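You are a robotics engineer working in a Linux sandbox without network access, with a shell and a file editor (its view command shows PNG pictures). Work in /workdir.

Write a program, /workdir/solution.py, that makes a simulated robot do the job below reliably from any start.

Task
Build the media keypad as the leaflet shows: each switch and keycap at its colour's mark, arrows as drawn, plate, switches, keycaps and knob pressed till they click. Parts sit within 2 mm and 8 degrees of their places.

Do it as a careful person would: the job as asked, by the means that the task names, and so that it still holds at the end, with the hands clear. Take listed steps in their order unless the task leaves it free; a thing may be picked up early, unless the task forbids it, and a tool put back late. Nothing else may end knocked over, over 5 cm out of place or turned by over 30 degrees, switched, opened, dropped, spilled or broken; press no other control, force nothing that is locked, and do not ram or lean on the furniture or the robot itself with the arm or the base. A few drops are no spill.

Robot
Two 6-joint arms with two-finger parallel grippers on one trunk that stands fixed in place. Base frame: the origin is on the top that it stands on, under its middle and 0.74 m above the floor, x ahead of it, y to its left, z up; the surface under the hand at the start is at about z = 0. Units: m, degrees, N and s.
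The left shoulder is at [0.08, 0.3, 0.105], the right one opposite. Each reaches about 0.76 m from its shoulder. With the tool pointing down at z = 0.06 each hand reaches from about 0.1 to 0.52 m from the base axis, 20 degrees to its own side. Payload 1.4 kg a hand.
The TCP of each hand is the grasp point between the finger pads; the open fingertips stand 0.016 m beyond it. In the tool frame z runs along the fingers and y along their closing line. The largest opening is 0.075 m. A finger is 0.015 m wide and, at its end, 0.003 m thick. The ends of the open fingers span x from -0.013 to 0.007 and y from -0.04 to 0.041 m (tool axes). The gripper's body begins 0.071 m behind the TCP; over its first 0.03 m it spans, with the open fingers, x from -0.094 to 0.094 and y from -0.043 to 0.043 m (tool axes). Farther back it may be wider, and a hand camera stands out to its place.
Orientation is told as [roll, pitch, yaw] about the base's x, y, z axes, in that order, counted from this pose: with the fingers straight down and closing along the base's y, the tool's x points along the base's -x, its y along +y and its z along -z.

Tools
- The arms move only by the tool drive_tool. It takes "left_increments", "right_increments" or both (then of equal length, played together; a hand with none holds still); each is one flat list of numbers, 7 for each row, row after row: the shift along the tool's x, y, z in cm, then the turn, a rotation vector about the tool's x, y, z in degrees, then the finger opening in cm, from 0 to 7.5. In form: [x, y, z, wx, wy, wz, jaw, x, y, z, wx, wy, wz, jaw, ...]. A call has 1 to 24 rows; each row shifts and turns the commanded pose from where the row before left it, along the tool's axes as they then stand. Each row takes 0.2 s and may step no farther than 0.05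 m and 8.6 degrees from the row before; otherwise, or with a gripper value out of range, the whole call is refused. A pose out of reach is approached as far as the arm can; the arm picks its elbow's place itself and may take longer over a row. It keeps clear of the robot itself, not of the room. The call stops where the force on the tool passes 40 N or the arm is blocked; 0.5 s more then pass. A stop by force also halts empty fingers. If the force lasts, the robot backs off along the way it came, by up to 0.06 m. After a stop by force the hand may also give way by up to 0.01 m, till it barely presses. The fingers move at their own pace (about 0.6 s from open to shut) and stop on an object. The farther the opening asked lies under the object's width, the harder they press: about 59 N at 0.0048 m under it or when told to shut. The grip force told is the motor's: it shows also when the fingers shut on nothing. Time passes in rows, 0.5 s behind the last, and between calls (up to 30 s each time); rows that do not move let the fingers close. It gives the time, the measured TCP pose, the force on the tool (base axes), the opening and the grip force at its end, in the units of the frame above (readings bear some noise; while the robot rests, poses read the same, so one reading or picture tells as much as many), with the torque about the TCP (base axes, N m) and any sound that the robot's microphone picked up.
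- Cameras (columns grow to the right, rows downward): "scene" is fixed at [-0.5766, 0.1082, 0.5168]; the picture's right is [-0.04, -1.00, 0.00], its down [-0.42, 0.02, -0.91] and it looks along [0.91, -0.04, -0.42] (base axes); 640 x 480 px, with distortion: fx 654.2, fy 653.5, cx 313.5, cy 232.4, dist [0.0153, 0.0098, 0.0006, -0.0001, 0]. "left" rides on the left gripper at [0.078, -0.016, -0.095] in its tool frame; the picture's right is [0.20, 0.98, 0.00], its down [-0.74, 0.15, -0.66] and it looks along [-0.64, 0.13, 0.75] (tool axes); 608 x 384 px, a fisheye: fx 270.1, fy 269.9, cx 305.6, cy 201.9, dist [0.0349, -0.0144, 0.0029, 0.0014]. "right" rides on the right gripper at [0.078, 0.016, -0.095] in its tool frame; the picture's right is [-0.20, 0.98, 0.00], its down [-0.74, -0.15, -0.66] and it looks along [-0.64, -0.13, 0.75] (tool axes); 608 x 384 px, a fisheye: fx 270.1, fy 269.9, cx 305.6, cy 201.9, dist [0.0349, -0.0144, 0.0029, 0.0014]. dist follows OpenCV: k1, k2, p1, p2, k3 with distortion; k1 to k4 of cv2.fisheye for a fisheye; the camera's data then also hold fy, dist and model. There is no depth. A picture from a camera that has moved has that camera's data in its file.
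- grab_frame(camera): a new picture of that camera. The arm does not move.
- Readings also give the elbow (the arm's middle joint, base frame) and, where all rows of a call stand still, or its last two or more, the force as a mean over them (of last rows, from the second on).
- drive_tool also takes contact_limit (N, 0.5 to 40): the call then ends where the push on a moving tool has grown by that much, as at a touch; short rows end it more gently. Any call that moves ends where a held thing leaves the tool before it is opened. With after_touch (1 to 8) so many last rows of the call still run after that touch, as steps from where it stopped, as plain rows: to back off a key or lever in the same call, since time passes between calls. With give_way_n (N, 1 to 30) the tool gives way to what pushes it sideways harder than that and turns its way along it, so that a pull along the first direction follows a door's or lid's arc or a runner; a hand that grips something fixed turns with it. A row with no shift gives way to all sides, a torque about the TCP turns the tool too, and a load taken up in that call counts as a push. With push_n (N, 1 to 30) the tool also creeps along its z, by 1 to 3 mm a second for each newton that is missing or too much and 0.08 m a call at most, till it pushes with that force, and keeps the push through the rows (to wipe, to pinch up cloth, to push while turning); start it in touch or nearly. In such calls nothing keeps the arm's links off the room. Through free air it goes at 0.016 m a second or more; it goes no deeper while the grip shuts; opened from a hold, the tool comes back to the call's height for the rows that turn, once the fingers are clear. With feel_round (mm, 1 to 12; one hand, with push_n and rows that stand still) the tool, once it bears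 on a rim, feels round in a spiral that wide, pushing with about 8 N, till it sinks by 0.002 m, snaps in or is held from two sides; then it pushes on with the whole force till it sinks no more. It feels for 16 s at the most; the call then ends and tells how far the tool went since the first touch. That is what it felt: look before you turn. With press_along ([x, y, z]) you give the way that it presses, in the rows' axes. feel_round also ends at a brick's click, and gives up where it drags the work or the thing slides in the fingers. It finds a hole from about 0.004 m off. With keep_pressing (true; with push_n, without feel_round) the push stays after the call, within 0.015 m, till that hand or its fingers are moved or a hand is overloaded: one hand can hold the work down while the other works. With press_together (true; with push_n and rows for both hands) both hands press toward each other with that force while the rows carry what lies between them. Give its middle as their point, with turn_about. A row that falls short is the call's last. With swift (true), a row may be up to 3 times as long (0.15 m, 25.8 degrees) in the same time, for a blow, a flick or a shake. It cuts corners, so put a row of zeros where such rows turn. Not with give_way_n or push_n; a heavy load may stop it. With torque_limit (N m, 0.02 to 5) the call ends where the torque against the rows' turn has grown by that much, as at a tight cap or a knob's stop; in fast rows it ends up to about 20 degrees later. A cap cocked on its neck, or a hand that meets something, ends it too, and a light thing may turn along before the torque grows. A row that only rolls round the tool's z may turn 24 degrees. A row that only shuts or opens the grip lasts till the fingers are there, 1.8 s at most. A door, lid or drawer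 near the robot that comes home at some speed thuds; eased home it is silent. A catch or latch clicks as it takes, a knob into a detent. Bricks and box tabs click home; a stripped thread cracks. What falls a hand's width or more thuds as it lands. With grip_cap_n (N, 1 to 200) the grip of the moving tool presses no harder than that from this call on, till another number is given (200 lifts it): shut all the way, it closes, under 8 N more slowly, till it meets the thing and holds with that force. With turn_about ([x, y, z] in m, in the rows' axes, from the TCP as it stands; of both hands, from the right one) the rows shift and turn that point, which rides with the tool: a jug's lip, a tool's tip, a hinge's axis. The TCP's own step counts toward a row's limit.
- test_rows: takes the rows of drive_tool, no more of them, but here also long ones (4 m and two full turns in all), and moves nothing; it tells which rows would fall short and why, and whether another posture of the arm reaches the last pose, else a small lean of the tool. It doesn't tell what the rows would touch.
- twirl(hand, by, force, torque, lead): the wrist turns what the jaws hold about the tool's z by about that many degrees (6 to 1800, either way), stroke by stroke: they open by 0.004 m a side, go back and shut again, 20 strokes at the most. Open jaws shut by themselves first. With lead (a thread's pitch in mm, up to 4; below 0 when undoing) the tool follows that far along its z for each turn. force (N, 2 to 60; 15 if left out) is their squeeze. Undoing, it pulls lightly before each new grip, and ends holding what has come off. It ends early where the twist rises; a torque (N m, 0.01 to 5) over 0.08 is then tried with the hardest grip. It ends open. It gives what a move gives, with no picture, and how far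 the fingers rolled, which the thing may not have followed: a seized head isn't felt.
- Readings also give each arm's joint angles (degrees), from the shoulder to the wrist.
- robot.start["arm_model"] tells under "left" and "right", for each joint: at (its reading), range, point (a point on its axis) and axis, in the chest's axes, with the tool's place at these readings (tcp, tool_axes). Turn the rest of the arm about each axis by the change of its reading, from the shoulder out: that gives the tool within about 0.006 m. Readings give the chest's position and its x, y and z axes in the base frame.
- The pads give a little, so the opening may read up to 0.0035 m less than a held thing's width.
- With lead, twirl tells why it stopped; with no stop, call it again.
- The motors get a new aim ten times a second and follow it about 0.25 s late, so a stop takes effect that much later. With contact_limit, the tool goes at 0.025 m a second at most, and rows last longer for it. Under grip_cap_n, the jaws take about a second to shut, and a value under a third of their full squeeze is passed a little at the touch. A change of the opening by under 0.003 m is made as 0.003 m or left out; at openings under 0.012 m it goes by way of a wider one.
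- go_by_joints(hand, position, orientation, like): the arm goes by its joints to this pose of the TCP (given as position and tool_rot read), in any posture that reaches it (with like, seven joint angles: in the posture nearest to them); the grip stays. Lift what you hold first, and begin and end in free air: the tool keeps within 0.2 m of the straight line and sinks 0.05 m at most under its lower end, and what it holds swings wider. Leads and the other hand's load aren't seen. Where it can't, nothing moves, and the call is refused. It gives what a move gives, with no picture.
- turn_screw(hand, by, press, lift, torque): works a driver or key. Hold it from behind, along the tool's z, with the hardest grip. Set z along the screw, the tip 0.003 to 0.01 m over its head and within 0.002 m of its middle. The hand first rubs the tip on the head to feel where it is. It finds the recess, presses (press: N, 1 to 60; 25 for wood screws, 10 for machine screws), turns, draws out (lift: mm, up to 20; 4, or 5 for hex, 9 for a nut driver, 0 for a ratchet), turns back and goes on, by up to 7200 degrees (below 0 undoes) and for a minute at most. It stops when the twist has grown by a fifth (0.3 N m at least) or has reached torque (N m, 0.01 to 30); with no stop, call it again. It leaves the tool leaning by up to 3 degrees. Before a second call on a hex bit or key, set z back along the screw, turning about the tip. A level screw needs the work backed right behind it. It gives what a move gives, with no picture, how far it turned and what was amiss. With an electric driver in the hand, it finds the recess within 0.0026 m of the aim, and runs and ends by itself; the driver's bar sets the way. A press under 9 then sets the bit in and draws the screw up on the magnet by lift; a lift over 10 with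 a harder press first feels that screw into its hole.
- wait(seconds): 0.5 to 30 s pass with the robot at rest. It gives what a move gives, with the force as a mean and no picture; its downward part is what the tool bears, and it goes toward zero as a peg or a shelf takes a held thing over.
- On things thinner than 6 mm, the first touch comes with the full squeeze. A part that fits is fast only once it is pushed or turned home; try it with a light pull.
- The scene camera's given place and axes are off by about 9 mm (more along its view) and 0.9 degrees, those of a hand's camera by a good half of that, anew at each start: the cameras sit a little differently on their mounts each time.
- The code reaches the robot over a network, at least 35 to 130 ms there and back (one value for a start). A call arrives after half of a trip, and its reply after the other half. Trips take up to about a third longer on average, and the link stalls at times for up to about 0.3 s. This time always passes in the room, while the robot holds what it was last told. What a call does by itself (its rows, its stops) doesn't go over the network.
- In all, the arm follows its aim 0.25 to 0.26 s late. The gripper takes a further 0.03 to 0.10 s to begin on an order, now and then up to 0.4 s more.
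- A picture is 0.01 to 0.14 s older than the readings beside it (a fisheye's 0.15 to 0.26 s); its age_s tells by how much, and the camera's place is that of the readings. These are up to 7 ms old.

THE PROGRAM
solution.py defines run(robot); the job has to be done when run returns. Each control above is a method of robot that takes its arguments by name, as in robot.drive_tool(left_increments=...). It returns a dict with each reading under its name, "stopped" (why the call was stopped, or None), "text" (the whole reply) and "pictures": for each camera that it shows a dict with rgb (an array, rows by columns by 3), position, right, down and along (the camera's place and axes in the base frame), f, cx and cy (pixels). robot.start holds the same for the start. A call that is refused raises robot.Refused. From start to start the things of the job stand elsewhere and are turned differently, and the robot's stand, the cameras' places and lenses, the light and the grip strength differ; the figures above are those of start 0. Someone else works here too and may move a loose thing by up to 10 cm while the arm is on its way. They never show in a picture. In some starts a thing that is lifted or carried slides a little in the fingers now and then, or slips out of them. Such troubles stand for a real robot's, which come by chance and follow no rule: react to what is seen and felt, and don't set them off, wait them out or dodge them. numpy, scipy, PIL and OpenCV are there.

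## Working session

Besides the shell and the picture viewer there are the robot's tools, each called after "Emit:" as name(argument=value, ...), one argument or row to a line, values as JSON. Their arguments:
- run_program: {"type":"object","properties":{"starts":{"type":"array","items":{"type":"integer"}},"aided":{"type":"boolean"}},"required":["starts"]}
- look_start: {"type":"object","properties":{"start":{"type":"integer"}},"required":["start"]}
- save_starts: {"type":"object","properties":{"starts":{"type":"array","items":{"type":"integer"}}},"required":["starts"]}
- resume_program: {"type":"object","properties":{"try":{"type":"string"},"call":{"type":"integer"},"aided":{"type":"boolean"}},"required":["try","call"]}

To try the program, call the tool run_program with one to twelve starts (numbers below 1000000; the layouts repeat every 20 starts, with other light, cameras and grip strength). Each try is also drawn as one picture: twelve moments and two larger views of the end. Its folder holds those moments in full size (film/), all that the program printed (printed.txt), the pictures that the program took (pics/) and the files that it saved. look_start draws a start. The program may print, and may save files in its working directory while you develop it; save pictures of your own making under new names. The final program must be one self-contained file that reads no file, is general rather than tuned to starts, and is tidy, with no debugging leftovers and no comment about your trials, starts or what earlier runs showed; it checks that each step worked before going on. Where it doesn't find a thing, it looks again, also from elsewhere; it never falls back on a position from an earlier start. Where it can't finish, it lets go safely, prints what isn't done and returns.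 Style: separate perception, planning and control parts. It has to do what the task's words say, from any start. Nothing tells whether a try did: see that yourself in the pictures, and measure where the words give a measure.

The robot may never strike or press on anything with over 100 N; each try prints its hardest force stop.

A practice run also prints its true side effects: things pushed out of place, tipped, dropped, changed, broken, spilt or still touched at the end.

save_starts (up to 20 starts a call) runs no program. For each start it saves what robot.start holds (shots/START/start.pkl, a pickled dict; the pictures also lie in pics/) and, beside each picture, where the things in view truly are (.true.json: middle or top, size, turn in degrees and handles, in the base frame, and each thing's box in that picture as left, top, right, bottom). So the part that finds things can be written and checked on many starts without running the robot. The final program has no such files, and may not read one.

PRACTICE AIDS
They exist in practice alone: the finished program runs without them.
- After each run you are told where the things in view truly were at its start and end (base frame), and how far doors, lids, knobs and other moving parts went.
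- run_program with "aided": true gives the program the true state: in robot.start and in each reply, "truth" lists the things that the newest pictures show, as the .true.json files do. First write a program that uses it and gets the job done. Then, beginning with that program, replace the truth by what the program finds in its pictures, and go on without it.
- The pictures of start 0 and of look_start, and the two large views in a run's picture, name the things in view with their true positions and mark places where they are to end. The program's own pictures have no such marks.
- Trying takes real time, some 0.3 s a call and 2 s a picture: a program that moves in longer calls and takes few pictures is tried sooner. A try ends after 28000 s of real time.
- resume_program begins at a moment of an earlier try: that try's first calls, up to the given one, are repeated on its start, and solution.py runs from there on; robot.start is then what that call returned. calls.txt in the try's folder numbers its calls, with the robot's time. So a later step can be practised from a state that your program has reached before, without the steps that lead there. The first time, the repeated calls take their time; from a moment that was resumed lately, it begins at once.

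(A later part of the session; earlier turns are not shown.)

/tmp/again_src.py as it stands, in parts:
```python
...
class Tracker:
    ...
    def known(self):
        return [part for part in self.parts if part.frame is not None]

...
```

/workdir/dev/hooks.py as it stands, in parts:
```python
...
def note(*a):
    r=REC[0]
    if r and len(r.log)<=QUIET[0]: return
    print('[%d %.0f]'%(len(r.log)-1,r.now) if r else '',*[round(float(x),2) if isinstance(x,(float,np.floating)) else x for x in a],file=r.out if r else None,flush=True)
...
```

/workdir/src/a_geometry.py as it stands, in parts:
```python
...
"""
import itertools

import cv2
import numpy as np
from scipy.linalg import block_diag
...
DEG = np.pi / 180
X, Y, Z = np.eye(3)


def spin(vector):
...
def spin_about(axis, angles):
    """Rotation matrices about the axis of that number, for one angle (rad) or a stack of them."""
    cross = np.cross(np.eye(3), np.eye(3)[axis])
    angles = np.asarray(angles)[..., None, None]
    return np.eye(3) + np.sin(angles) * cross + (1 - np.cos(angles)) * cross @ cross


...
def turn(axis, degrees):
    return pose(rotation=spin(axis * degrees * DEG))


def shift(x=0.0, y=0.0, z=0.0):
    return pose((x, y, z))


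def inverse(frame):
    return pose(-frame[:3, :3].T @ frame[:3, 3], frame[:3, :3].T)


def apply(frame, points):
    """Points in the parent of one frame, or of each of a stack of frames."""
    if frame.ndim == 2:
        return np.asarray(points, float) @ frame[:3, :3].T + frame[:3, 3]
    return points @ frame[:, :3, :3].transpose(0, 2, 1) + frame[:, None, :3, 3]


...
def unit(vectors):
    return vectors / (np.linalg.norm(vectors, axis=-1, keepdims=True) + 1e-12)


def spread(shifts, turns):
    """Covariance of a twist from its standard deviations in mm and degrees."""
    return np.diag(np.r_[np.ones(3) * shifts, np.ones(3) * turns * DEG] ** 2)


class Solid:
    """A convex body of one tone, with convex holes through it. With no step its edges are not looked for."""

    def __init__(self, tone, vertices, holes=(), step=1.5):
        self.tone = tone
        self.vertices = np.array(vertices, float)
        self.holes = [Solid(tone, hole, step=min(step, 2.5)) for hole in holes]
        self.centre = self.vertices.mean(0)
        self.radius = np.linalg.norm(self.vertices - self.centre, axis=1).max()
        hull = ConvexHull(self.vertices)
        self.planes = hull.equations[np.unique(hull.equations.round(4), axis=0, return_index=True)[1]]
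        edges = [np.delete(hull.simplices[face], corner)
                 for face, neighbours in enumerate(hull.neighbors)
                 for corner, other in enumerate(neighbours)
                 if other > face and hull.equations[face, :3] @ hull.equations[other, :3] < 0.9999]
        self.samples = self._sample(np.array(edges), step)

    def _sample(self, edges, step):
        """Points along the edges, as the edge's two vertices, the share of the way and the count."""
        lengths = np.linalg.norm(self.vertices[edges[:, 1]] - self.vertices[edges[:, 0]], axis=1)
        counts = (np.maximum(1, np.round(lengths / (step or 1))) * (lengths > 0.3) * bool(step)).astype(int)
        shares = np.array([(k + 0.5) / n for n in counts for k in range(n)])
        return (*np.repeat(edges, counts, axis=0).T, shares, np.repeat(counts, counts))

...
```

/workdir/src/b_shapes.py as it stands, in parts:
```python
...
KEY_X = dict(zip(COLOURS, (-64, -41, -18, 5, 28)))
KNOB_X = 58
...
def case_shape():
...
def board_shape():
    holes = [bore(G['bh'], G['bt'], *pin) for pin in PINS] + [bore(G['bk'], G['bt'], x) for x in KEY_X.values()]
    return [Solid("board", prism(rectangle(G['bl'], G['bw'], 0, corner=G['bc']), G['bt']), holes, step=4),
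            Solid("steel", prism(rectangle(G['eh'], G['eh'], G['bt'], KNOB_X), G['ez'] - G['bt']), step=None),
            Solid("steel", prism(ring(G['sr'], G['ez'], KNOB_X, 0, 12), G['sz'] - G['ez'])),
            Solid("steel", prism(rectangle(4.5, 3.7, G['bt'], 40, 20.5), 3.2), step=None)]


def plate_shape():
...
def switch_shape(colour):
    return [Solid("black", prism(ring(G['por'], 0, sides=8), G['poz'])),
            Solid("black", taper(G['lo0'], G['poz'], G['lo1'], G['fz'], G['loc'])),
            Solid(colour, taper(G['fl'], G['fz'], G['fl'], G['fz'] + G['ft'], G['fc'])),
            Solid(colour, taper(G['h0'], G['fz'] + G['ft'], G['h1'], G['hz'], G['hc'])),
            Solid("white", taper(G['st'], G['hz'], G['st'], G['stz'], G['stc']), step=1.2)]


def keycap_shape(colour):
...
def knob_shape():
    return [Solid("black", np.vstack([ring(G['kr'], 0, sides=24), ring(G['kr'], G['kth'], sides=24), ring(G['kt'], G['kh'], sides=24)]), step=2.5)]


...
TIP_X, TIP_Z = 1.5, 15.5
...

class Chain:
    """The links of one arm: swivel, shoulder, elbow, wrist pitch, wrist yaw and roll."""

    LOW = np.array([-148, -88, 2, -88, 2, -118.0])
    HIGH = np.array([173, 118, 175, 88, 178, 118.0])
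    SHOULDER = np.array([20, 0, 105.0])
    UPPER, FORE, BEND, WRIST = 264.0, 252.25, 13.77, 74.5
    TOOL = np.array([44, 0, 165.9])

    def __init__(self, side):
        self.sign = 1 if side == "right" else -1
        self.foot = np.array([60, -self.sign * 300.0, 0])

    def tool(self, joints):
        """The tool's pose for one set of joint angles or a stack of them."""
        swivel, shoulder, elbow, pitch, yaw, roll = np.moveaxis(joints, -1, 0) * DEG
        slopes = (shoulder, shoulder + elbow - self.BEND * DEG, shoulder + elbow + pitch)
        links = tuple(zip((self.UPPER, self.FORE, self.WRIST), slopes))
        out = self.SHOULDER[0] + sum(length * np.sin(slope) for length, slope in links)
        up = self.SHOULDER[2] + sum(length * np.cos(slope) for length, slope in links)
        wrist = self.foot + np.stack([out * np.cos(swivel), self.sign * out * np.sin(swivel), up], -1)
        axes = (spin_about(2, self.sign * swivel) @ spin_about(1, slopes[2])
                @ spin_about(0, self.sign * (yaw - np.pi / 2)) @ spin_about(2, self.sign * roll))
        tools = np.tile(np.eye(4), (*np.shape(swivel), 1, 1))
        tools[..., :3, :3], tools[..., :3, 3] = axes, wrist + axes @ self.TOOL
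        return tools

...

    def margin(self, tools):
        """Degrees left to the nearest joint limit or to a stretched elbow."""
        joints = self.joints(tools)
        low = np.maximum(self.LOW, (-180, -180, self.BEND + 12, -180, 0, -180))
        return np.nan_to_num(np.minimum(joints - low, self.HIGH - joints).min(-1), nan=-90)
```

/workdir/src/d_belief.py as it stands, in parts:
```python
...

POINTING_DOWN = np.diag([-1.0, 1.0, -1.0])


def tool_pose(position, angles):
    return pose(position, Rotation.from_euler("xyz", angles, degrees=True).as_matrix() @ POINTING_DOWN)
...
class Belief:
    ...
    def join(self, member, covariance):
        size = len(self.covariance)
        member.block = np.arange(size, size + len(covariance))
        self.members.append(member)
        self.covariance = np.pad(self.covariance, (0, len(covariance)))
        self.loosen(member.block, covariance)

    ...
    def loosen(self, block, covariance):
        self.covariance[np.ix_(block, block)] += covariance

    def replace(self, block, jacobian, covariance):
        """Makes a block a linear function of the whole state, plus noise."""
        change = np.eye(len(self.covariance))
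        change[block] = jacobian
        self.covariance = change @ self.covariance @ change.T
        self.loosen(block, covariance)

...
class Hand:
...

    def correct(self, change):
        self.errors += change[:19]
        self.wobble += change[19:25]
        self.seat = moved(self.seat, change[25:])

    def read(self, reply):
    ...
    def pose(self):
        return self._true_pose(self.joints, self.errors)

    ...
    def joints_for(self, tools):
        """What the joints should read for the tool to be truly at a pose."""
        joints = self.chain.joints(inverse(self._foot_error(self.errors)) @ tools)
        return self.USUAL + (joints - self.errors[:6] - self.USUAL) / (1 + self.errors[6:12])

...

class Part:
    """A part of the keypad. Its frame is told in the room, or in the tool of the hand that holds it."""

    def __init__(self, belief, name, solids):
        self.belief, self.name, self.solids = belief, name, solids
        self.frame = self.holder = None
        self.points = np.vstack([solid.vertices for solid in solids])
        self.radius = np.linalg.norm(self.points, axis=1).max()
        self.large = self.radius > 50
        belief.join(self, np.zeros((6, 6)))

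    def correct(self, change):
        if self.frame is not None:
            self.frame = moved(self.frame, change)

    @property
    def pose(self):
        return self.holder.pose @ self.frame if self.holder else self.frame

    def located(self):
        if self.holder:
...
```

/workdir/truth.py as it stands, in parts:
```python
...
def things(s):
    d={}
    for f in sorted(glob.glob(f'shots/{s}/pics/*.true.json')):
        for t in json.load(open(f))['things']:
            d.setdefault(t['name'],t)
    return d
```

View /workdir/v/a.png

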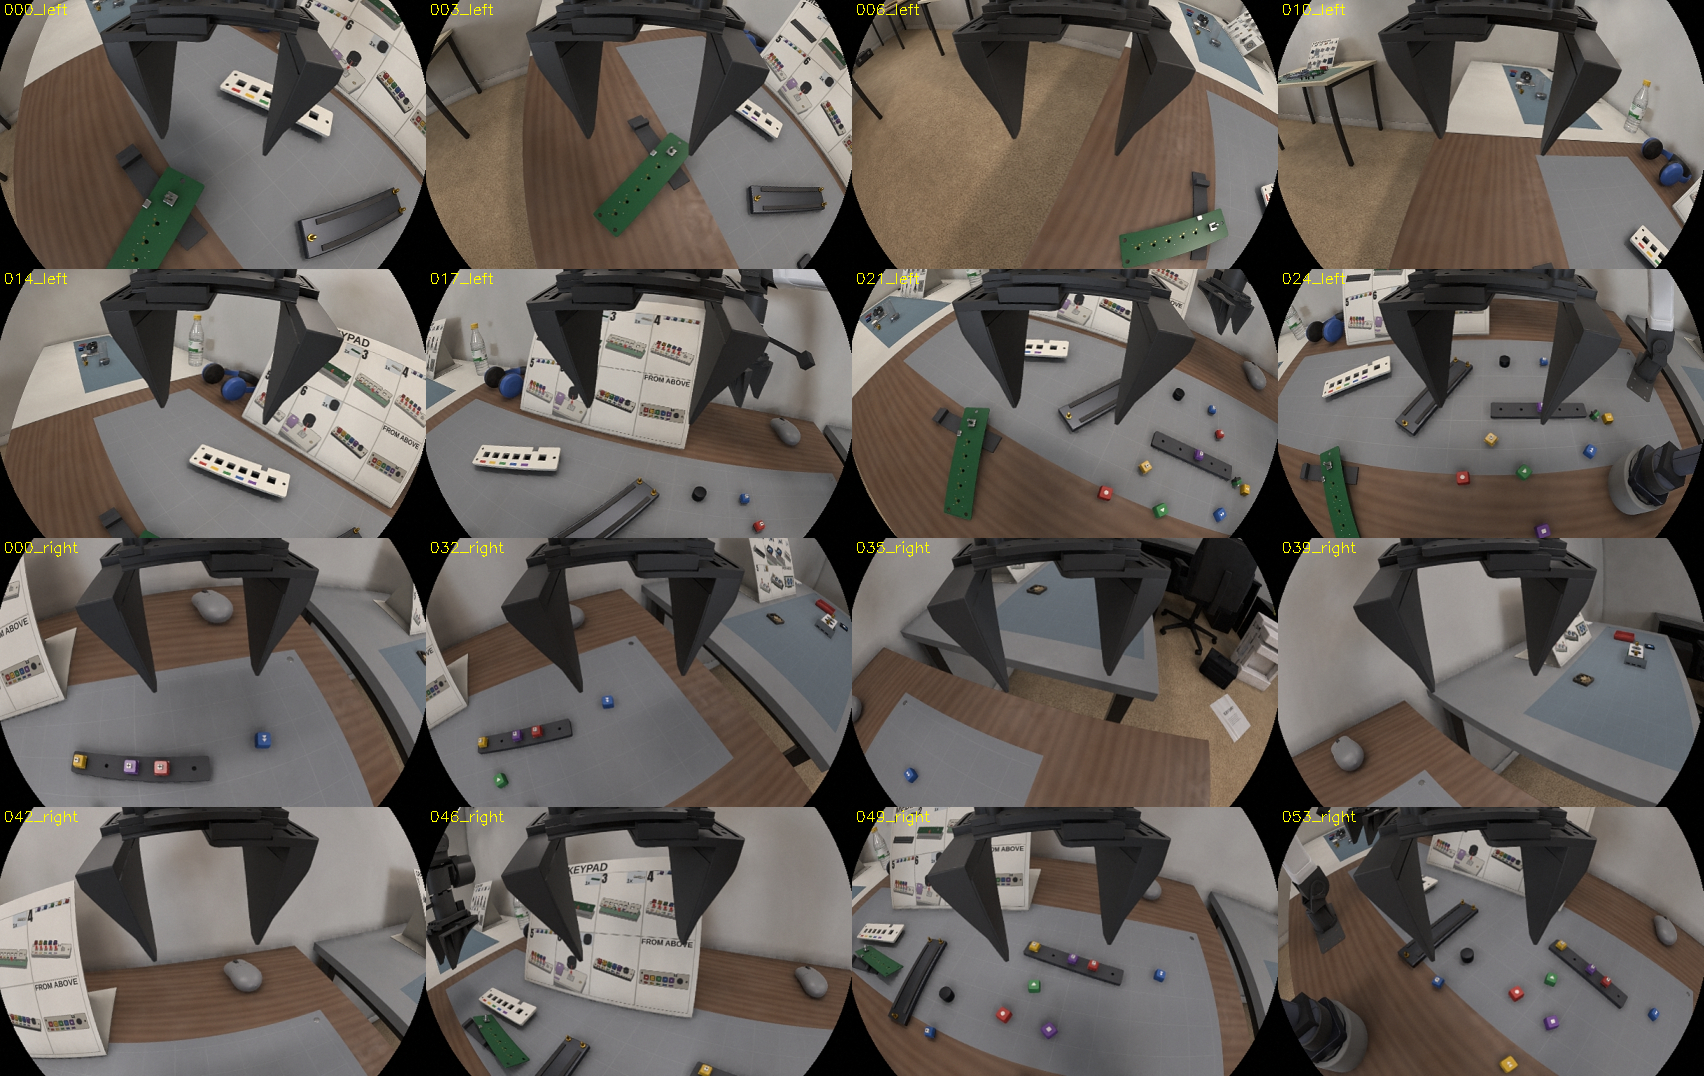

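```bash
cd /workdir; cat dev/e8.py dev/e9.py; grep -E "TRY|RELEASED|held|grip|relaxed" runs/014_start4/notes.txt | cut -c1-170 | head -70; grep -E "press" runs/014_start4/notes.txt | cut -c1-150 | head -30
```

```text
def main(robot):
    setup(robot); survey(robot); do_board(ring_(1.3)); do_plate(ring_(1.3))
    for c,r in zip(('yellow','blue','purple'),(.5,.9,0)): do_small(c+' key switch',(0,0,9),15.4,11,KEY_X[c],5-7.56,4.56,ring_(r)[:4*(r>0)],r>0)
    for c,r in zip(('yellow','blue','purple'),(.6,1.2,0)): do_small(c+' keycap',(0,0,4),18,9,KEY_X[c],11,4.4,ring_(r)[:4*(r>0)],r>0)
    do_small('volume knob',(0,0,6),21.3,11,58,7,10.5,ring_(1.2),False)
def main(robot):
    setup(robot); rng=np.random.default_rng(1); R=[]
    a=W.arms['left']; a.run([np.array([20,20,90,68,90,20.])])
    for width in(1,2):
        for mask in([0,0,0,1,1,1],[0,1,0,0,0,0]):
            for i in range(50 if mask[3] else 30):
                q=a.joints; A=np.array(mask)*rng.choice([-1,1],6)*rng.uniform(.8,3.6 if width==1 else 2.6,6)*a.LAG
                a.drive([a.chain.tool(x) for x in [q]+[q+A]*width+[q+np.sign(A)*np.clip(abs(A)-a.LAG*1.3,0,9)*.3*width]*2])
                R.append((width,mask[3],A,a.joints-q))
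    _pk.dump(R,open('log.pkl','wb'))
[28 31] grip 10.8 54.2 [-0.53  0.09  0.21  0.19  0.47  0.09]
[31 33] held [True] 10.6 [ 0.09 -0.11 -0.55] [0.33 0.21 0.01] vs [-0.21 -0.09 -0.29]
[41 45] TRY circuit board (1.3, 0) pulses 3 True [ 1.62  0.56  1.04  1.07 -1.01  0.08] F [-1.5 -0.1  1.7] dq [ 0.01  1.53 -0.08 -0.31 -0.09  0.  ]
[52 58] TRY circuit board (-1.3, 0) pulses 7 True [ 0.41  0.51  0.05  1.38 -0.56  0.07] F [-1.9  2.3  2.1] dq [-0.08  1.82 -0.19 -0.03  0.08  0.01]
[64 72] TRY circuit board (0, 1.3) pulses 8 False [ 0.54  1.77  0.08  1.44 -0.65 -0.17] F [-2.6  1.5  0.7] dq [-0.24  1.62 -0.18 -0.13 -0.01 -0.18]
[76 87] TRY circuit board (0, -1.3) pulses 8 False [ 0.64  0.7  -0.05  1.07 -0.66 -0.01] F [1.8 0.9 1.3] dq [ 0.01  1.36  0.05 -0.36 -0.31 -0.  ]
[87 100] TRY circuit board (0, 0) pulses 6 True [ 1.02  1.35  0.62  1.66 -1.23  0.  ] F [-2.9  1.1  1.7] dq [-0.05  2.12 -0.13  0.04 -0.19  0.  ]
[88 100] relaxed [ 0.1   1.06  0.61  1.66 -1.03 -0.01] F [ 0.4 -1.   1.1]
[92 104] RELEASED circuit board [ 0.24  0.77  0.67  0.82  0.17 -0.02] (array([385., 205.,  25.]), 134.0, 0)
[103 115] grip 51.1 53.7 [ 0.2   0.51 -0.07  0.13 -0.07  0.11]
[106 118] held [True] 51.1 [ 0.45 -0.04 -0.72] [0.63 0.02 0.1 ] vs [-0.01 -0.04 -0.65]
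[119 136] TRY switch plate (1.3, 0) pulses 6 True [ 1.47 -0.41  2.38  0.39 -0.83  0.  ] F [-1.2  1.5  2.7] dq [-0.11  0.99 -0.2  -0.18  0.1   0.  ]
[131 150] TRY switch plate (-1.3, 0) pulses 7 True [-1.79  0.1   6.67  0.56 -0.19 -0.21] F [-2.7  2.1  3.7] dq [ 0.06  0.76 -0.34  0.28  0.07 -0.  ]
[139 160] TRY switch plate (0, 1.3) pulses 4 True [-0.15  1.01  6.84  0.83 -0.84  0.08] F [-2.4  0.7  3.9] dq [-0.08  0.64 -0.59  0.49 -0.02 -0.02]
[148 170] TRY switch plate (0, -1.3) pulses 5 True [ 1.74 -1.22  2.1   0.32 -1.92 -0.03] F [-0.6  0.4  3. ] dq [-0.05  1.06 -0.07  0.16  0.19 -0.  ]
[158 182] TRY switch plate (0, 0) pulses 5 True [ 1.72 -0.77  1.64  0.24 -1.48 -0.04] F [-1.   0.5  1. ] dq [-0.02  1.41 -0.07  0.09  0.38 -0.09]
[159 183] relaxed [ 1.71 -1.16  2.38  0.08 -1.49  0.02] F [ 0.3 -0.1 -0.1]
[163 186] RELEASED switch plate [ 1.78 -0.93  1.69 -0.61  0.17 -0.03] (array([385., 205.,  20.]), 134.0, 0)
[177 201] grip 14.4 54.5 [-0.01 -0.5   0.09  0.23  0.32 -0.06]
[180 203] held [True] 14.4 [-0.5  -0.26  0.59] [ 1.31 -2.35  0.16] vs [-0.79 -0.28  0.49]
[189 215] TRY yellow key switch (0.5, 0) pulses 2 True [-0.05 -0.65  3.55 -0.54  0.58  0.45] F [-1.2  0.3  3.5] dq [-0.05  0.56 -0.26  0.25 -0.    0.  ]
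[196 223] TRY yellow key switch (-0.5, 0) pulses 3 True [-0.72 -0.5   0.04 -0.8   0.89 -0.18] F [-1.7  0.2  2.4] dq [-0.06  0.95 -0.27  0.04 -0.07 -0.  ]
[200 228] TRY yellow key switch (0, 0.5) pulses 0 True [-0.59  0.12  0.02 -0.79  0.9  -0.08] F [0.6 0.7 3.1] dq [-0.06  0.78 -0.05 -0.03 -0.02  0.  ]
[212 242] TRY yellow key switch (0, -0.5) pulses 8 False [-0.7  -1.12  3.36 -0.94  0.85  0.12] F [-3.   1.6  2.5] dq [ 0.    0.35 -0.31  0.36 -0.   -0.  ]
[220 250] TRY yellow key switch (0, 0) pulses 3 True [ 0.17 -0.02  2.58 -0.72  0.39  0.07] F [-3.   0.9  1.6] dq [-0.02  0.89 -0.38  0.33 -0.01 -0.08]
[223 254] relaxed [ 0.11  0.28 -0.23 -0.74  0.62  0.17] F [0.3 0.  1.8]
[227 257] RELEASED yellow key switch [ 0.14  0.53 -0.74  1.   -0.59 -1.73] (array([414., 175.,  24.]), -46.0, 0)
[238 270] grip 13.5 53.8 [-0.6   0.59 -0.17  0.21 -0.02 -0.12]
[241 273] held [True] 13.5 [-0.94  0.01  0.08] [-0.02 -1.19 -0.63] vs [-0.25 -0.    0.25]
[255 289] TRY blue key switch (0.9, 0) pulses 7 True [ 1.52  0.32  4.99 -0.2   0.83  0.42] F [-0.7 -0.1  5. ] dq [-0.01  0.87 -0.24  0.17  0.02  0.1 ]
[263 299] TRY blue key switch (-0.9, 0) pulses 4 True [-1.24 -0.34  0.78 -0.57  2.12  0.19] F [0.  0.5 3.6] dq [-0.1   1.9  -0.07  0.01  0.01 -0.02]
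[268 305] TRY blue key switch (0, 0.9) pulses 1 True [-1.03  0.79  0.67 -0.54  2.35  0.12] F [-2.4  0.8  1.8] dq [-0.03  1.64 -0.06 -0.02  0.02  0.  ]
[280 320] TRY blue key switch (0, -0.9) pulses 8 False [-0.3  -0.68  0.67 -0.84  2.23 -0.2 ] F [-0.6  0.7  1.4] dq [-0.02  1.48 -0.01 -0.08  0.09 -0.09]
[286 328] TRY blue key switch (0, 0) pulses 2 True [-0.84 -0.08  0.48 -0.61  2.41 -0.17] F [-1.2 -0.7  3.7] dq [-0.05  1.44 -0.04 -0.09  0.03 -0.01]
[288 330] relaxed [-0.51  0.2  -0.66 -0.54  2.31 -0.17] F [ 1.3 -0.9  1.6]
[292 333] RELEASED blue key switch [-0.5  -0.18  0.16 -0.73  1.91 -1.34] (array([381., 208.,  24.]), -46.0, 0)
[305 346] grip 14.4 54.2 [-0.65 -0.07 -0.56  0.3   0.43  0.18]
[308 349] held [True] 14.4 [-1.47 -0.5  -0.5 ] [ 2.64 -1.98  0.19] vs [-0.64 -0.48  0.05]
[323 366] TRY purple key switch (0, 0) pulses 8 False [ 0.12 -0.36  0.38 -0.89 -0.94  0.11] F [-2.1  0.2  2. ] dq [ 0.12  1.1  -0.11 -0.3   0.17  0.01]
[324 367] relaxed [ 0.25 -0.06  0.63 -0.78 -0.97  0.11] F [-0.1 -0.8  1.2]
[328 371] RELEASED purple key switch [ 0.02 -0.3   1.16 -0.59 -1.3  -0.85] (array([365., 225.,  25.]), -136.0, 0)
[340 383] grip 16.7 53.7 [ 0.03  0.91  0.23  0.2  -0.19 -0.07]
[343 386] held [True] 16.7 [-0.65  0.04  0.05] [-0.24  1.59 -0.14] vs [ 0.22  0.03 -0.18]
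[353 400] TRY yellow keycap (0.6, 0) pulses 2 True [ 0.08  0.26  2.42  0.54  1.07 -0.17] F [-2.   0.1  2.9] dq [-0.14  0.98 -0.51  0.46 -0.15 -0.  ]
[360 408] TRY yellow keycap (-0.6, 0) pulses 3 True [-0.94 -0.03  2.13  0.26  1.46  0.06] F [0.  0.3 4.3] dq [-0.06  0.51 -0.    0.   -0.09 -0.02]
[365 414] TRY yellow keycap (0, 0.6) pulses 1 True [-0.62  0.46  2.27  0.18  1.2  -0.1 ] F [-0.8  0.5  3.6] dq [-0.13  0.31  0.12 -0.17 -0.15  0.03]
[370 420] TRY yellow keycap (0, -0.6) pulses 1 True [-0.54 -0.12  2.39  0.02  1.27 -0.17] F [ 0.7 -0.1  3.1] dq [-0.04  0.29 -0.1   0.1  -0.07 -0.01]
[375 426] TRY yellow keycap (0, 0) pulses 1 True [-0.16  0.28  2.22  0.05  1.38 -0.23] F [-3.9  1.1  1.8] dq [-0.13  0.45 -0.24  0.21 -0.19 -0.01]
[378 429] relaxed [-0.28 -0.16  1.17 -0.04  1.54 -0.17] F [-1.6  0.8  1.3]
[382 432] RELEASED yellow keycap [-0.65  0.02  2.13  0.03  1.38 -0.31] (array([414., 176.,  36.]), 45.0, 0)
[393 446] grip 16.7 54.3 [ 0.51 -0.65  0.34 -0.14  0.1   0.1 ]
[396 448] held [True] 16.7 [ 0.64 -0.07  0.63] [0.28 2.07 0.1 ] vs [ 0.08 -0.05  0.29]
[404 460] TRY blue keycap (1.2, 0) pulses 1 True [-0.08  0.27  2.69  0.44  0.7   0.33] F [0.2 0.5 2.8] dq [-0.08  0.74 -0.06  0.3  -0.2   0.02]
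[409 466] TRY blue keycap (-1.2, 0) pulses 1 True [-1.54 -0.06  2.54  0.63  1.22  0.5 ] F [-2.  -0.4  2.7] dq [-0.07  0.85 -0.34  0.35 -0.1  -0.01]
[421 480] TRY blue keycap (0, 1.2) pulses 8 False [-0.26  0.77  2.46  0.73  1.17 -0.21] F [-0.7  0.9  4.3] dq [-0.05  0.91 -0.27  0.33 -0.19 -0.01]
[430 491] TRY blue keycap (0, -1.2) pulses 5 True [-0.62 -0.37  2.3   0.51  1.31 -0.18] F [-0.6  0.2  4.6] dq [ 0.02  0.99 -0.11  0.22 -0.01 -0.02]
[442 506] TRY blue keycap (0, 0) pulses 8 False [-0.92  0.46  2.43  0.58  1.39 -0.18] F [-1.2 -0.1  3.4] dq [ 0.01  0.67  0.01  0.12 -0.02  0.01]
[445 509] relaxed [-0.79  0.12  1.68  0.56  1.38 -0.08] F [ 0.7 -0.4  1.4]
[449 512] RELEASED blue keycap [-0.9   0.13  2.85  0.63  1.04 -0.63] (array([382., 209.,  36.]), 44.0, 0)
[460 522] grip 16.9 54.1 [ 0.01  0.01 -0.24  0.28  0.14 -0.1 ]
[463 525] held [True] 16.9 [ 0.25  0.04 -0.2 ] [ 0.02  1.44 -0.04] vs [0.19 0.04 0.04]
[478 544] TRY purple keycap (0, 0) pulses 8 False [-1.65 -0.26  2.76 -0.55  0.96  0.02] F [-1.2  0.2  3.4] dq [-0.05  0.72 -0.2   0.19 -0.   -0.02]
[479 544] relaxed [-1.41 -0.15  3.03 -0.49  0.87  0.04] F [ 2.5 -0.5  0.8]
[483 548] RELEASED purple keycap [-1.31 -0.37  5.22 -0.79  1.31 -1.06] (array([365., 225.,  38.]), -46.0, 0)
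[494 560] grip 20.9 53.9 [-0.68  0.09  0.18 -0.05  0.24 -0.27]
[497 562] held [True] 20.9 [-0.64 -0.11  0.1 ] [ 0.49 -2.21 -0.09] vs [-0.1  -0.1  -0.22]
[511 580] TRY volume knob (1.2, 0) pulses 7 True [-0.65 -0.82  0.56 -1.52  2.09  0.02] F [-0.9 -0.1  3.4] dq [ 0.08  2.19 -0.07 -0.11  0.01  0.01]
[521 593] TRY volume knob (-1.2, 0) pulses 6 True [-1.31 -0.38  0.88 -1.62  2.32  0.14] F [-0.5  0.6  2.2] dq [ 0.02  2.23 -0.1  -0.33 -0.19 -0.04]
[526 600] TRY volume knob (0, 1.2) pulses 1 True [-1.01 -0.03  0.15 -1.42  2.51  0.34] F [ 0.5 -0.4  3.6] dq [-0.21  2.63 -0.13 -0.2  -0.22  0.01]
[538 615] TRY volume knob (0, -1.2) pulses 8 False [-1.02 -0.89  0.78 -1.59  2.58  0.34] F [-0.6  0.   3.7] dq [-0.05  2.73 -0.12 -0.25 -0.04 -0.01]
[221 252] press 6 [ 0.36  0.86 -0.54 -0.6   0.57  0.16] F [0.2 0.4 5.2] clicks 0
[222 253] press 10 [-0.16  1.29 -2.19 -0.51  0.8   0.15] F [ 0.2 -0.1 10. ] clicks 1
[287 329] press 6 [-0.01 -0.4  -1.26 -0.73  2.23 -0.1 ] F [ 0.  -0.7  7.7] clicks 1
[376 427] press 6 [ 0.44  0.47  1.36  0.17  1.22 -0.21] F [-1.4  0.3  6.9] clicks 0
[377 428] press 10 [ 0.54  0.26 -0.39  0.21  1.23 -0.13] F [-1.7  0.5 10.4] clicks 1
[443 507] press 6 [-0.46  0.8   1.94  0.71  1.27 -0.17] F [1.  0.4 8.5] clicks 0
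[444 508] press 10 [ 0.06  0.53  0.61  0.75  1.22 -0.16] F [-0.2  0.7 13.2] clicks 1
```

```bash
cd /workdir/dev; cat > x1.py <<'E'
import glob,cv2,numpy as np
np.set_printoptions(precision=0,suppress=True,linewidth=200)
for r in (21,23,25,28,33,34):
  for side in('left','right'):
    o=[]
    for f in sorted(glob.glob(f'../runs/009_start{r}/pics/*_{side}.png'))[:10]:
        im=cv2.imread(f)[:,:,::-1].astype(float); yy,xx=np.mgrid[:384,:608]; m=(np.hypot(xx-305,yy-202)<270)&(yy<290)
        v=im.max(2)[m]; body=im[335:370,250:360].reshape(-1,3)
        o.append('%d/%d/%d'%(np.median(v),np.percentile(v,99),np.median(body.mean(1))))
    c=im[m]; s=c[(c.max(1)-c.min(1))<.2*c.max(1)].mean(0)
    print(r,side,*o,(s/s.mean()*100))
E
python x1.py
```

```text
21 left 83/173/45 95/184/51 103/160/32 92/169/31 91/175/43 96/186/30 91/182/49 86/180/42 88/188/37 [100. 101.  99.]
21 right 96/214/47 100/232/45 88/213/44 84/199/41 92/216/45 96/224/47 82/194/39 83/196/40 96/224/47 [106. 101.  93.]
23 left 89/202/38 108/191/42 109/160/30 118/208/35 122/224/37 130/224/32 92/175/40 99/205/35 112/184/37 [ 98. 103.  99.]
23 right 98/199/92 94/186/83 95/150/86 103/168/95 90/147/83 83/137/77 94/152/87 95/153/88 93/149/86 [106. 102.  93.]
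25 left 96/191/40 90/166/34 133/175/35 109/186/36 96/176/27 105/196/33 95/185/40 79/170/36 82/178/30 [102. 101.  97.]
25 right 92/186/31 91/184/44 93/155/48 96/153/39 113/194/24 109/192/38 101/203/46 90/198/42 91/190/41 [ 99. 101.  99.]
28 left 81/163/34 83/163/42 109/157/43 86/169/42 88/161/21 93/179/33 82/169/40 71/159/32 93/197/33 [108.  99.  93.]
28 right 91/185/40 99/188/62 91/153/44 94/162/42 127/164/28 95/177/36 86/164/41 86/184/42 83/166/34 [106. 100.  95.]
33 left 96/227/49 108/202/47 119/162/39 113/204/34 132/232/46 121/216/37 105/201/62 101/205/37 105/190/41 [102. 100.  99.]
33 right 84/193/69 93/159/81 94/152/86 106/170/101 95/152/89 99/158/93 94/152/89 104/166/98 106/169/101 [109. 100.  92.]
34 left 90/167/29 87/175/35 92/165/41 90/145/30 132/177/25 107/163/30 104/192/43 89/199/40 85/156/38 [ 98.  99. 103.]
34 right 109/195/35 104/137/46 105/173/41 117/165/39 122/206/29 120/191/32 111/178/39 95/155/34 117/187/36 [101.  99. 100.]
```

```bash
cd /workdir
python - <<'E'
s=open('src/a_geometry.py').read()
s=s.replace('''import itertools

import cv2''','''import itertools
from dataclasses import dataclass

import cv2''')
s=s.replace('''        self.tone = tone
        self.vertices = np.array(vertices, float)
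        self.holes = [Solid(tone, hole, step=min(step, 2.5)) for hole in holes]
''','''        self.tone, self.step = tone, step
        self.vertices = np.array(vertices, float)
        self.holes = [Solid(tone, hole, step=step and min(step, 2.5)) for hole in holes]
''')
s=s.replace('''    def _sample(self, edges, step):''','''    def placed(self, frame, step):
        return Solid(self.tone, apply(frame, self.vertices), [apply(frame, hole.vertices) for hole in self.holes], step)

    def _sample(self, edges, step):''')
s=s.replace('''class Solid:''','''def ramp(values, low, high):
    """Rises from 0 at low to 1 at high."""
    return np.clip((values - low) / (high - low), 0, 1)


def tilt(frames):
    """Angle between the vertical and the z axis of a frame, or of each of a stack of them."""
    return np.arccos(frames[..., 2, 2].clip(-1, 1)) / DEG


def distance_to_segment(points, start, end):
    along = end - start
    share = (((points - start) * along).sum(-1, keepdims=True) / (along * along).sum(-1, keepdims=True)).clip(0, 1)
    return np.linalg.norm(points - start - share * along, axis=-1)


class Solid:''')
s=s.replace("X, Y, Z = np.eye(3)\n","X, Y, Z = np.eye(3)\nPOINTING_DOWN = np.diag([-1.0, 1.0, -1.0])\n")
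open('src/a_geometry.py','w').write(s)

s=open('src/d_belief.py').read()
s=s.replace("POINTING_DOWN = np.diag([-1.0, 1.0, -1.0])\n\n\n","\n")
a=s.index('class Part:'); b=s.index('    def correct(self, change):\n        if self.frame')
s=s[:a]+'''class Part:
    """A part of the keypad. Its frame is told in the room, or in the tool of the hand that holds it."""

    def __init__(self, belief, design):
        self.belief, self.design, self.name = belief, design, design.name
        self.frame = self.holder = self.last_seen = None
        self.solids = design.solids
        self.points = np.vstack([solid.vertices for solid in self.solids])
        self.radius = np.linalg.norm(self.points, axis=1).max()
        self.large = self.radius > 50
        belief.join(self, np.zeros((6, 6)))

'''+s[b:]
s+='''    def loosen(self, shifts, turns):
        self.belief.loosen(self.block, spread(shifts, turns))

    def forget(self):
        self.last_seen, self.frame, self.holder = self.pose[:3, 3], None, None

    def take_on(self, part, frame):
        """Makes a mounted part a piece of this one. A large part covers what lies below, except the pins."""
        if part.large:
            self.solids = [solid.placed(np.eye(4), solid.step if solid.tone == "brass" else None) for solid in self.solids]
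        self.solids = self.solids + [solid.placed(frame, solid.step) for solid in part.solids]


'''
open('src/d_belief.py','w').write(s)

s=open('src/b_shapes.py').read()
a=s.index('class Chain:')
s=s[:a]+'''def hand_probes(opening):
    """Points on the outside of the fingers, the gripper's body, the camera and the wrist."""
    heights = (-78.4, -53.9, -11.7, 2.6, TIP_Z)
    sections = [(7, 25, -86, 12), (7, 25, -66, 8), (7, 7.5, -29, 4), (7, 5, -16, 2), (7, 2.8, -3.9, 2.8)]
    finger = [(7, 0, TIP_Z), (-3.9, 0, TIP_Z), (-16, 0, 2.6)]
    for z in (TIP_Z, 9, 2.6, -4.5, -12, -25, -40, -54, -71):
        corners = np.array([np.interp(z, heights, values) for values in zip(*sections)])
        finger += [(*point, z) for point in np.linspace(corners[:2], corners[2:], 4)]
    finger = np.array(finger) + opening / 2 * Y
    boxes = (((-92, 10), (-45, 0, 45), (-72, -101)), ((63, 97), (-33, 33), (-83, -117)), ((-80, -8), (-36, 36), (-140, -210)))
    return np.vstack([finger, finger * (1, -1, 1), *(list(itertools.product(*box)) for box in boxes)])


def hand_balls(opening, sign):
    """Centres and radii of the balls that the robot keeps clear of itself."""
    finger = np.array([(0, 0, 8, 11), (-10, -1, -31, 26), (-13, 8, -65, 29), (-78, 10, -63, 24)]) + (0, opening / 2, 0, 0)
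    balls = np.vstack([finger, finger * (1, -1, 1, 1), (-43, 0, -119, 32), (-48, 0, -180, 43), (84, sign * 19, -115, 20)])
    return balls[:, :3], balls[:, 3]


@dataclass
class Design:
    """What the leaflet tells of a part, and how it is handled."""

    name: str
    solids: list
    tone: str               # the colour by which it is spotted
    seat: tuple = ()        # its origin in the keypad
    turns: tuple = (0,)     # the turns about its upright at which it looks the same
    rests: tuple = ()       # the other ways in which it may lie, as turns about its x and y
    widths: dict = None     # for each turn of the fingers about its upright, the width between them
    grip: tuple = ()        # the point that is gripped
    floor: float = 0        # how low the fingers may reach on it
    rim: float = 0          # how high over its seat it is caught when the aim is off
    force: float = 0        # the hardest push (N) to make it click; none where it only lies in place

    def resting(self):
        """Its poses on a level top, upright first."""
        points = np.vstack([solid.vertices for solid in self.solids])
        frames = [turn(X, roll) @ turn(Y, pitch) for roll, pitch in ((0, 0), *self.rests)]
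        return [shift(z=-apply(frame, points)[:, 2].min()) @ frame for frame in frames]

    def grasps(self):
        """Tool poses in its frame, with their widths. However the tool is pitched, it reaches to the floor."""
        for yaw, width in self.widths.items():
            for pitch in range(-180, 180, 15):
                slant = abs((pitch + 45) % 90 - 45) * DEG
                depth = (self.grip[2] - self.floor - 5.4 * np.sin(slant)) / np.cos(slant)
                axes = turn(Z, yaw) @ pose(rotation=POINTING_DOWN) @ turn(Y, pitch)
                yield shift(*self.grip) @ axes @ shift(-TIP_X, 0, depth - TIP_Z), width


def designs():
    """The case, then the other parts in the leaflet's order."""
    quarters = (0, 90, 180, 270)
    yield Design("keypad case", case_shape(), "brass")
    yield Design("circuit board", board_shape(), "green", (0, 0, 15.4), rests=((0, 12), (0, -12), (0, 25), (0, -25)),
                 widths=dict.fromkeys(quarters, 12), grip=(KNOB_X, 0, 4.5), floor=2.8, rim=8.6)
    yield Design("switch plate", plate_shape(), "white", (0, 0, 17),
                 widths={0: 52, 180: 52}, grip=(0, 0, 2.5), floor=0.8, rim=7, force=32)
    for colour, x in KEY_X.items():
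        yield Design(colour + " key switch", switch_shape(colour), colour, (x, 0, 14.44), quarters, ((0, 99),),
                     widths=dict.fromkeys(quarters, 15.4), grip=(0, 0, 11.5), floor=9, rim=4.6, force=20)
    for colour, x in KEY_X.items():
        yield Design(colour + " keycap", keycap_shape(colour), colour, (x, 0, 30.3),
                     quarters if colour in ("red", "purple") else (0,), ((97, 0), (-97, 0), (0, 97), (0, -97), (180, 0)),
                     widths=dict.fromkeys(quarters, 17.5), grip=(0, 0, 5.5), floor=3.5, rim=2.2, force=24)
    twelfths = tuple(range(0, 360, 30))
    yield Design("volume knob", knob_shape(), "black", (KNOB_X, 0, 24), twelfths, ((0, 90),),
                 widths=dict.fromkeys(twelfths, 21.3), grip=(0, 0, 7.5), floor=5, rim=10.5, force=32)


'''+s[a:]
a=s.index('    def tool(self, joints):'); b=s.index('        axes = (spin_about(2')
s=s[:a]+'''    def skeleton(self, joints):
        """Places of the shoulder, the elbow and the two wrist axes, for one set of joint angles or a stack."""
        swivel, shoulder, elbow, pitch = np.moveaxis(joints, -1, 0)[:4, ..., None] * DEG
        outward = np.cos(swivel) * X + self.sign * np.sin(swivel) * Y
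        slopes = (shoulder, shoulder + elbow - self.BEND * DEG, shoulder + elbow + pitch)
        points = [self.foot + self.SHOULDER[0] * outward + self.SHOULDER[2] * Z]
        for length, slope in zip((self.UPPER, self.FORE, self.WRIST), slopes):
            points.append(points[-1] + length * (np.sin(slope) * outward + np.cos(slope) * Z))
        return points

    def tool(self, joints):
        swivel, shoulder, elbow, pitch, yaw, roll = np.moveaxis(joints, -1, 0) * DEG
'''+s[b:]
s=s.replace("@ spin_about(1, slopes[2])","@ spin_about(1, shoulder + elbow + pitch)").replace("axes, wrist + axes @ self.TOOL","axes, self.skeleton(joints)[-1] + axes @ self.TOOL")
s=s.replace('''    def margin(self, tools):
        """Degrees left to the nearest joint limit or to a stretched elbow."""
        joints = self.joints(tools)
''','''    def margin(self, joints):
        """Degrees left to the nearest joint limit or to a stretched elbow."""
''')
s=s.replace('''    TOOL = np.array([44, 0, 165.9])
''','''    TOOL = np.array([44, 0, 165.9])
    PARKED = np.array([0, -20, 115, 82, 90, 0.0])
''')
s=s.rstrip('\n')+'''

    def clearance(self, joints, centres, radii):
        """Room left between balls on the tool and the robot itself, the other arm being parked."""
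        shoulder, elbow, wrist, _ = (point[:, None] for point in self.skeleton(joints))
        hand = apply(self.tool(joints), centres)
        balls = np.concatenate([hand, wrist, (2 * wrist + elbow) / 3], 1) * (1, -self.sign, 1)
        capsules = (((0, 0, 0), (0, 0, 22), 53), ((7, 0, 74), (-257, 0, 674), 23),
                    ((65, 220, 40), (65, 380, 40), 32), ((65, -220, 40), (65, -380, 40), 32),
                    ((80, -300, 105), (-10, -300, 353), 50), ((210, -300, 160), (215, -300, 250), 60),
                    ((215, -300, 260), (215, -300, 400), 105))
        room = np.min([distance_to_segment(balls, np.array(start), np.array(end)) - radius
                       for start, end, radius in capsules], axis=0) - np.r_[radii, 40, 35]
        return np.minimum(room.min(1), (distance_to_segment(hand, shoulder, elbow) - radii - 43).min(1))


'''
open('src/b_shapes.py','w').write(s)
E
cat > src/f_plan.py <<'E'
# ======================================================================================
# Planning
# ======================================================================================

HOVER = 40.0
TOO_COSTLY = 150.0


def rise(tools):
    """The way up for a tool that keeps its pads in their planes."""
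    closing = tools[..., :3, 1]
    return unit(Z - closing * closing[..., 2:])


def raised(tools, height):
    tools = tools.copy()
    tools[..., :3, 3] += height * rise(tools)
    return tools


def widened(image, radius):
    size = 2 * round(radius / Ground.CELL) + 1
    return cv2.dilate(image, cv2.getStructuringElement(cv2.MORPH_ELLIPSE, (size, size)))


class Room:
    """What a plan has to keep clear of: the table, the known parts, clutter and tall things."""

    CLUTTER = 18

    def __init__(self, ground, parts):
        self.ground = ground
        self.tops = np.zeros(ground.SHAPE, np.float32)
        solids = [apply(part.pose, solid.vertices) for part in parts for solid in part.solids]
        for points in sorted(solids, key=lambda points: points[:, 2].max()):
            cv2.fillConvexPoly(self.tops, cv2.convexHull(np.int32(ground.cells(points)[::-1]).T), points[:, 2].max())
        heights = np.maximum(self.tops, self.CLUTTER * np.float32(ground.labels > Ground.BARE))
        self.near, self.wide = widened(heights, 4), widened(heights, 12)
        self.tall = ground.depth_in_tall()

    def crowding(self, points, moving):
        """Cost of each set of points. Tall things lean away, so they leave more room higher up."""
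        cells, heights = self.ground.cells(points), points[..., 2]

        def sunk(tops):
            return (tops[cells] - heights).max(-1)

        cost = 0.5 * (self.tall[cells] + 25 - 0.35 * heights.clip(0, 200)).max(-1).clip(0)
        cost += 100 * ramp(sunk(self.tops), 0, 2)
        if moving:
            return cost + (sunk(self.wide) + 22).clip(0)
        return cost + 5 * ramp(sunk(self.near), 0, 4) + 1.5 * ramp(sunk(self.wide), 0, 8)

    def cost(self, arm, joints, opening, moving=False, load=np.zeros((0, 3))):
        """Cost of each posture, from the joints' limits, the robot itself and the room."""
        margin = arm.chain.margin(joints)
        costs = np.where(margin > 1, (10 - margin).clip(0) ** 2 / 20, np.inf)
        able = margin > 1
        centres, radii = hand_balls(opening, arm.chain.sign)
        clearance = arm.chain.clearance(joints[able], np.vstack([centres, load]), np.r_[radii, np.zeros(len(load))])
        points = apply(arm.tools_at(joints[able]), np.vstack([hand_probes(opening), load]))
        costs[able] += (15 - clearance).clip(0) ** 2 / 15 + self.crowding(points, moving)
        return costs


@dataclass
class Leg:
    """One carry: the arm, the tool's pose on the part, and where the part goes."""

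    arm: Hand
    grasp: np.ndarray
    width: float
    place: np.ndarray
    seat: np.ndarray    # the part's pose in the keypad; none where it is only set down on the way


class Planner:
    """Chooses routes, points of view and grasps, and shuns those that have failed."""

    def __init__(self, arms, sight):
        self.arms, self.sight = arms, sight
        self.failures = []
        self.random = np.random.default_rng(1)

    def room(self, without=None):
        return Room(self.sight.ground, [part for part in self.sight.known() if part is not without and not part.holder])

    def shun(self, arm, tool):
        self.failures.append((arm, tool))

    def _shunning(self, arm, tools):
        costs = np.zeros(len(tools))
        for failed, tool in self.failures:
            alike = (tools[:, :3, :3] * tool[:3, :3]).sum((1, 2)) > 1 + 2 * np.cos(20 * DEG)
            costs += 7 * (failed is arm) * alike * (np.linalg.norm(tools[:, :3, 3] - tool[:3, 3], axis=1) < 25)
        return costs

    def route(self, arm, goal):
        """Joint angles on the way to a goal: the straight way, bent as far as needed to keep clear."""
        room, held = self.room(), self.sight.held_by(arm)
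        load = apply(held.frame, held.contour()) if held else np.zeros((0, 3))
        shares = np.linspace(0, 1, 17)[1:, None]
        straight = arm.joints + shares * (goal - arm.joints)
        bows = np.c_[np.sin(np.pi * shares).clip(0) ** 0.7, np.sin(2 * np.pi * shares)]
        usual = np.array([[10, 10, 12, 10, 10, 20], [5, 5, 6, 5, 5, 10]])
        best = np.zeros((2, 6))
        for scale in (1, 1, 1, 0.5, 0.5, 0.25, 0.25):
            bends = best + scale * usual * self.random.standard_normal((50, 2, 6))
            bends[:2] = best, 0.7 * best
            paths = np.clip(straight + bows @ bends, arm.chain.LOW + 1.5, arm.chain.HIGH - 1.5)
            costs = room.cost(arm, paths.reshape(-1, 6), arm.opening, True, load).reshape(len(paths), -1).clip(0, 500)
            totals = costs.sum(1) + 4 * ((bends / usual) ** 2).sum((1, 2))
            best, path, worst = bends[totals.argmin()], paths[totals.argmin()], costs[totals.argmin()]
            if worst.max() < worst[[0, -1]].max() + 3 and worst.sum() < 40:
                break
        note('route', arm.side, goal, 'worst', worst.max(), 'ends', worst[[0, -1]], 'bend', best[0])
        return path

    def viewpoint(self, point, distance, active):
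        """An arm and a tool pose from which a point shows beside the fingertips, or None."""
        axes = np.array([turn(Z, yaw) @ pose(rotation=POINTING_DOWN) @ turn(Y, pitch) @ turn(X, lean)
                         for yaw in range(0, 360, 30) for pitch in (-20, 0, 20, 40) for lean in (-25, 0, 25)])
        room, options = self.room(), []
        for arm in self.arms:
            gaze = np.array([-0.34, 0, 0.94])
            tools = pose(point) @ axes @ pose(-arm.seat[:3, 3] - distance * gaze)
            costs = room.cost(arm, arm.joints_for(tools), arm.opening, True) + self._shunning(arm, tools)
            costs += (tilt(-tools) / 20) ** 2 + 2 * (arm is not active) + 10 * bool(self.sight.held_by(arm))
            options.append((costs.min(), arm, tools[costs.argmin()]))
        cost, arm, tool = min(options, key=lambda option: option[0])
        note('viewpoint', point, arm.side, cost)
        return (arm, tool) if cost < TOO_COSTLY / 3 else None

    def _holding(self, room, places, grasps, widths, spare, upright):
        """Cost of holding a part at each place, for each arm and each grasp."""
        tools = np.array(places)[:, None] @ grasps
        lean = tilt(-tools)
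        able = lean < 55
        costs = np.full((len(places), len(self.arms), len(grasps)), np.inf)
        for index, arm in enumerate(self.arms):
            there, above = (room.cost(arm, arm.joints_for(raised(tools[able], height)), max(widths) + spare)
                            for height in (0, HOVER))
            costs[:, index][able] = (np.maximum(there, above) + self._shunning(arm, tools[able])
                                     + upright * (lean[able] / 15) ** 2)
        return costs.reshape(len(places), -1)

    def _stopovers(self, room, part):
        """Poses on bare table at which a part may be set down to be gripped anew, with their costs."""
        rests = part.design.resting()[:None if tilt(part.pose) > 135 else 1]
        spots = self.sight.bare_spots(room, 25 if part.large else 22, 60 if part.large else 25)
        places = np.array([shift(*spot) @ turn(Z, yaw) @ rest
                           for spot in spots for yaw in range(0, 360, 30) for rest in rests]).reshape(-1, 4, 4)
        clear = room.wide[self.sight.ground.cells(apply(places, part.contour()))].max(1, initial=0) == 0
        return places[clear]

    def leg(self, part, keypad):
        """The first carry of the cheapest way to bring a part to its seat, or None."""
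        design, room = part.design, self.room(without=part)
        grasps, widths = map(list, zip(*design.grasps()))
        if part.holder:
            grasps, widths = grasps + [inverse(part.frame)], widths + [widths[0]]
        grasps = np.array(grasps)
        if part.holder:
            start = np.full((len(self.arms), len(grasps)), np.inf)
            start[self.arms.index(part.holder), -1] = 0
        else:
            start = self._holding(room, [part.pose], grasps, widths, 14, 0.5)
        seats = [self.sight.seat(part) @ turn(Z, yaw) for yaw in design.turns]
        places = [keypad.pose @ seat for seat in seats]
        to_go = self._holding(room, places, grasps, widths, 8, 1.0)
        stopover = 12
        if (start.ravel() + to_go).min() > stopover:
            stops = self._stopovers(room, part)
            if len(stops):
                there = self._holding(room, stops, grasps, widths, 14, 0.5)
                seated = to_go
                for _ in range(2):
                    onward = (there + to_go.min(0)).min(1, keepdims=True)
                    to_go = np.vstack([seated, there + stopover + onward])
                places, seats = places + list(stops), seats + [None] * len(stops)
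        totals = start.ravel() + to_go
        place, choice = np.unravel_index(totals.argmin(), totals.shape)
        arm, grasp = divmod(choice, len(grasps))
        note('leg', part.name, self.arms[arm].side, 'cost', totals.min(), start.ravel()[choice], 'tilt', tilt(-grasps[grasp]), 'to', places[place][:3, 3], 'SEAT' if seats[place] is not None else 'STOPOVER')
        if totals.min() < TOO_COSTLY:
            return Leg(self.arms[arm], grasps[grasp], widths[grasp], places[place], seats[place])
        return None


E
```

```text
(no output)
```

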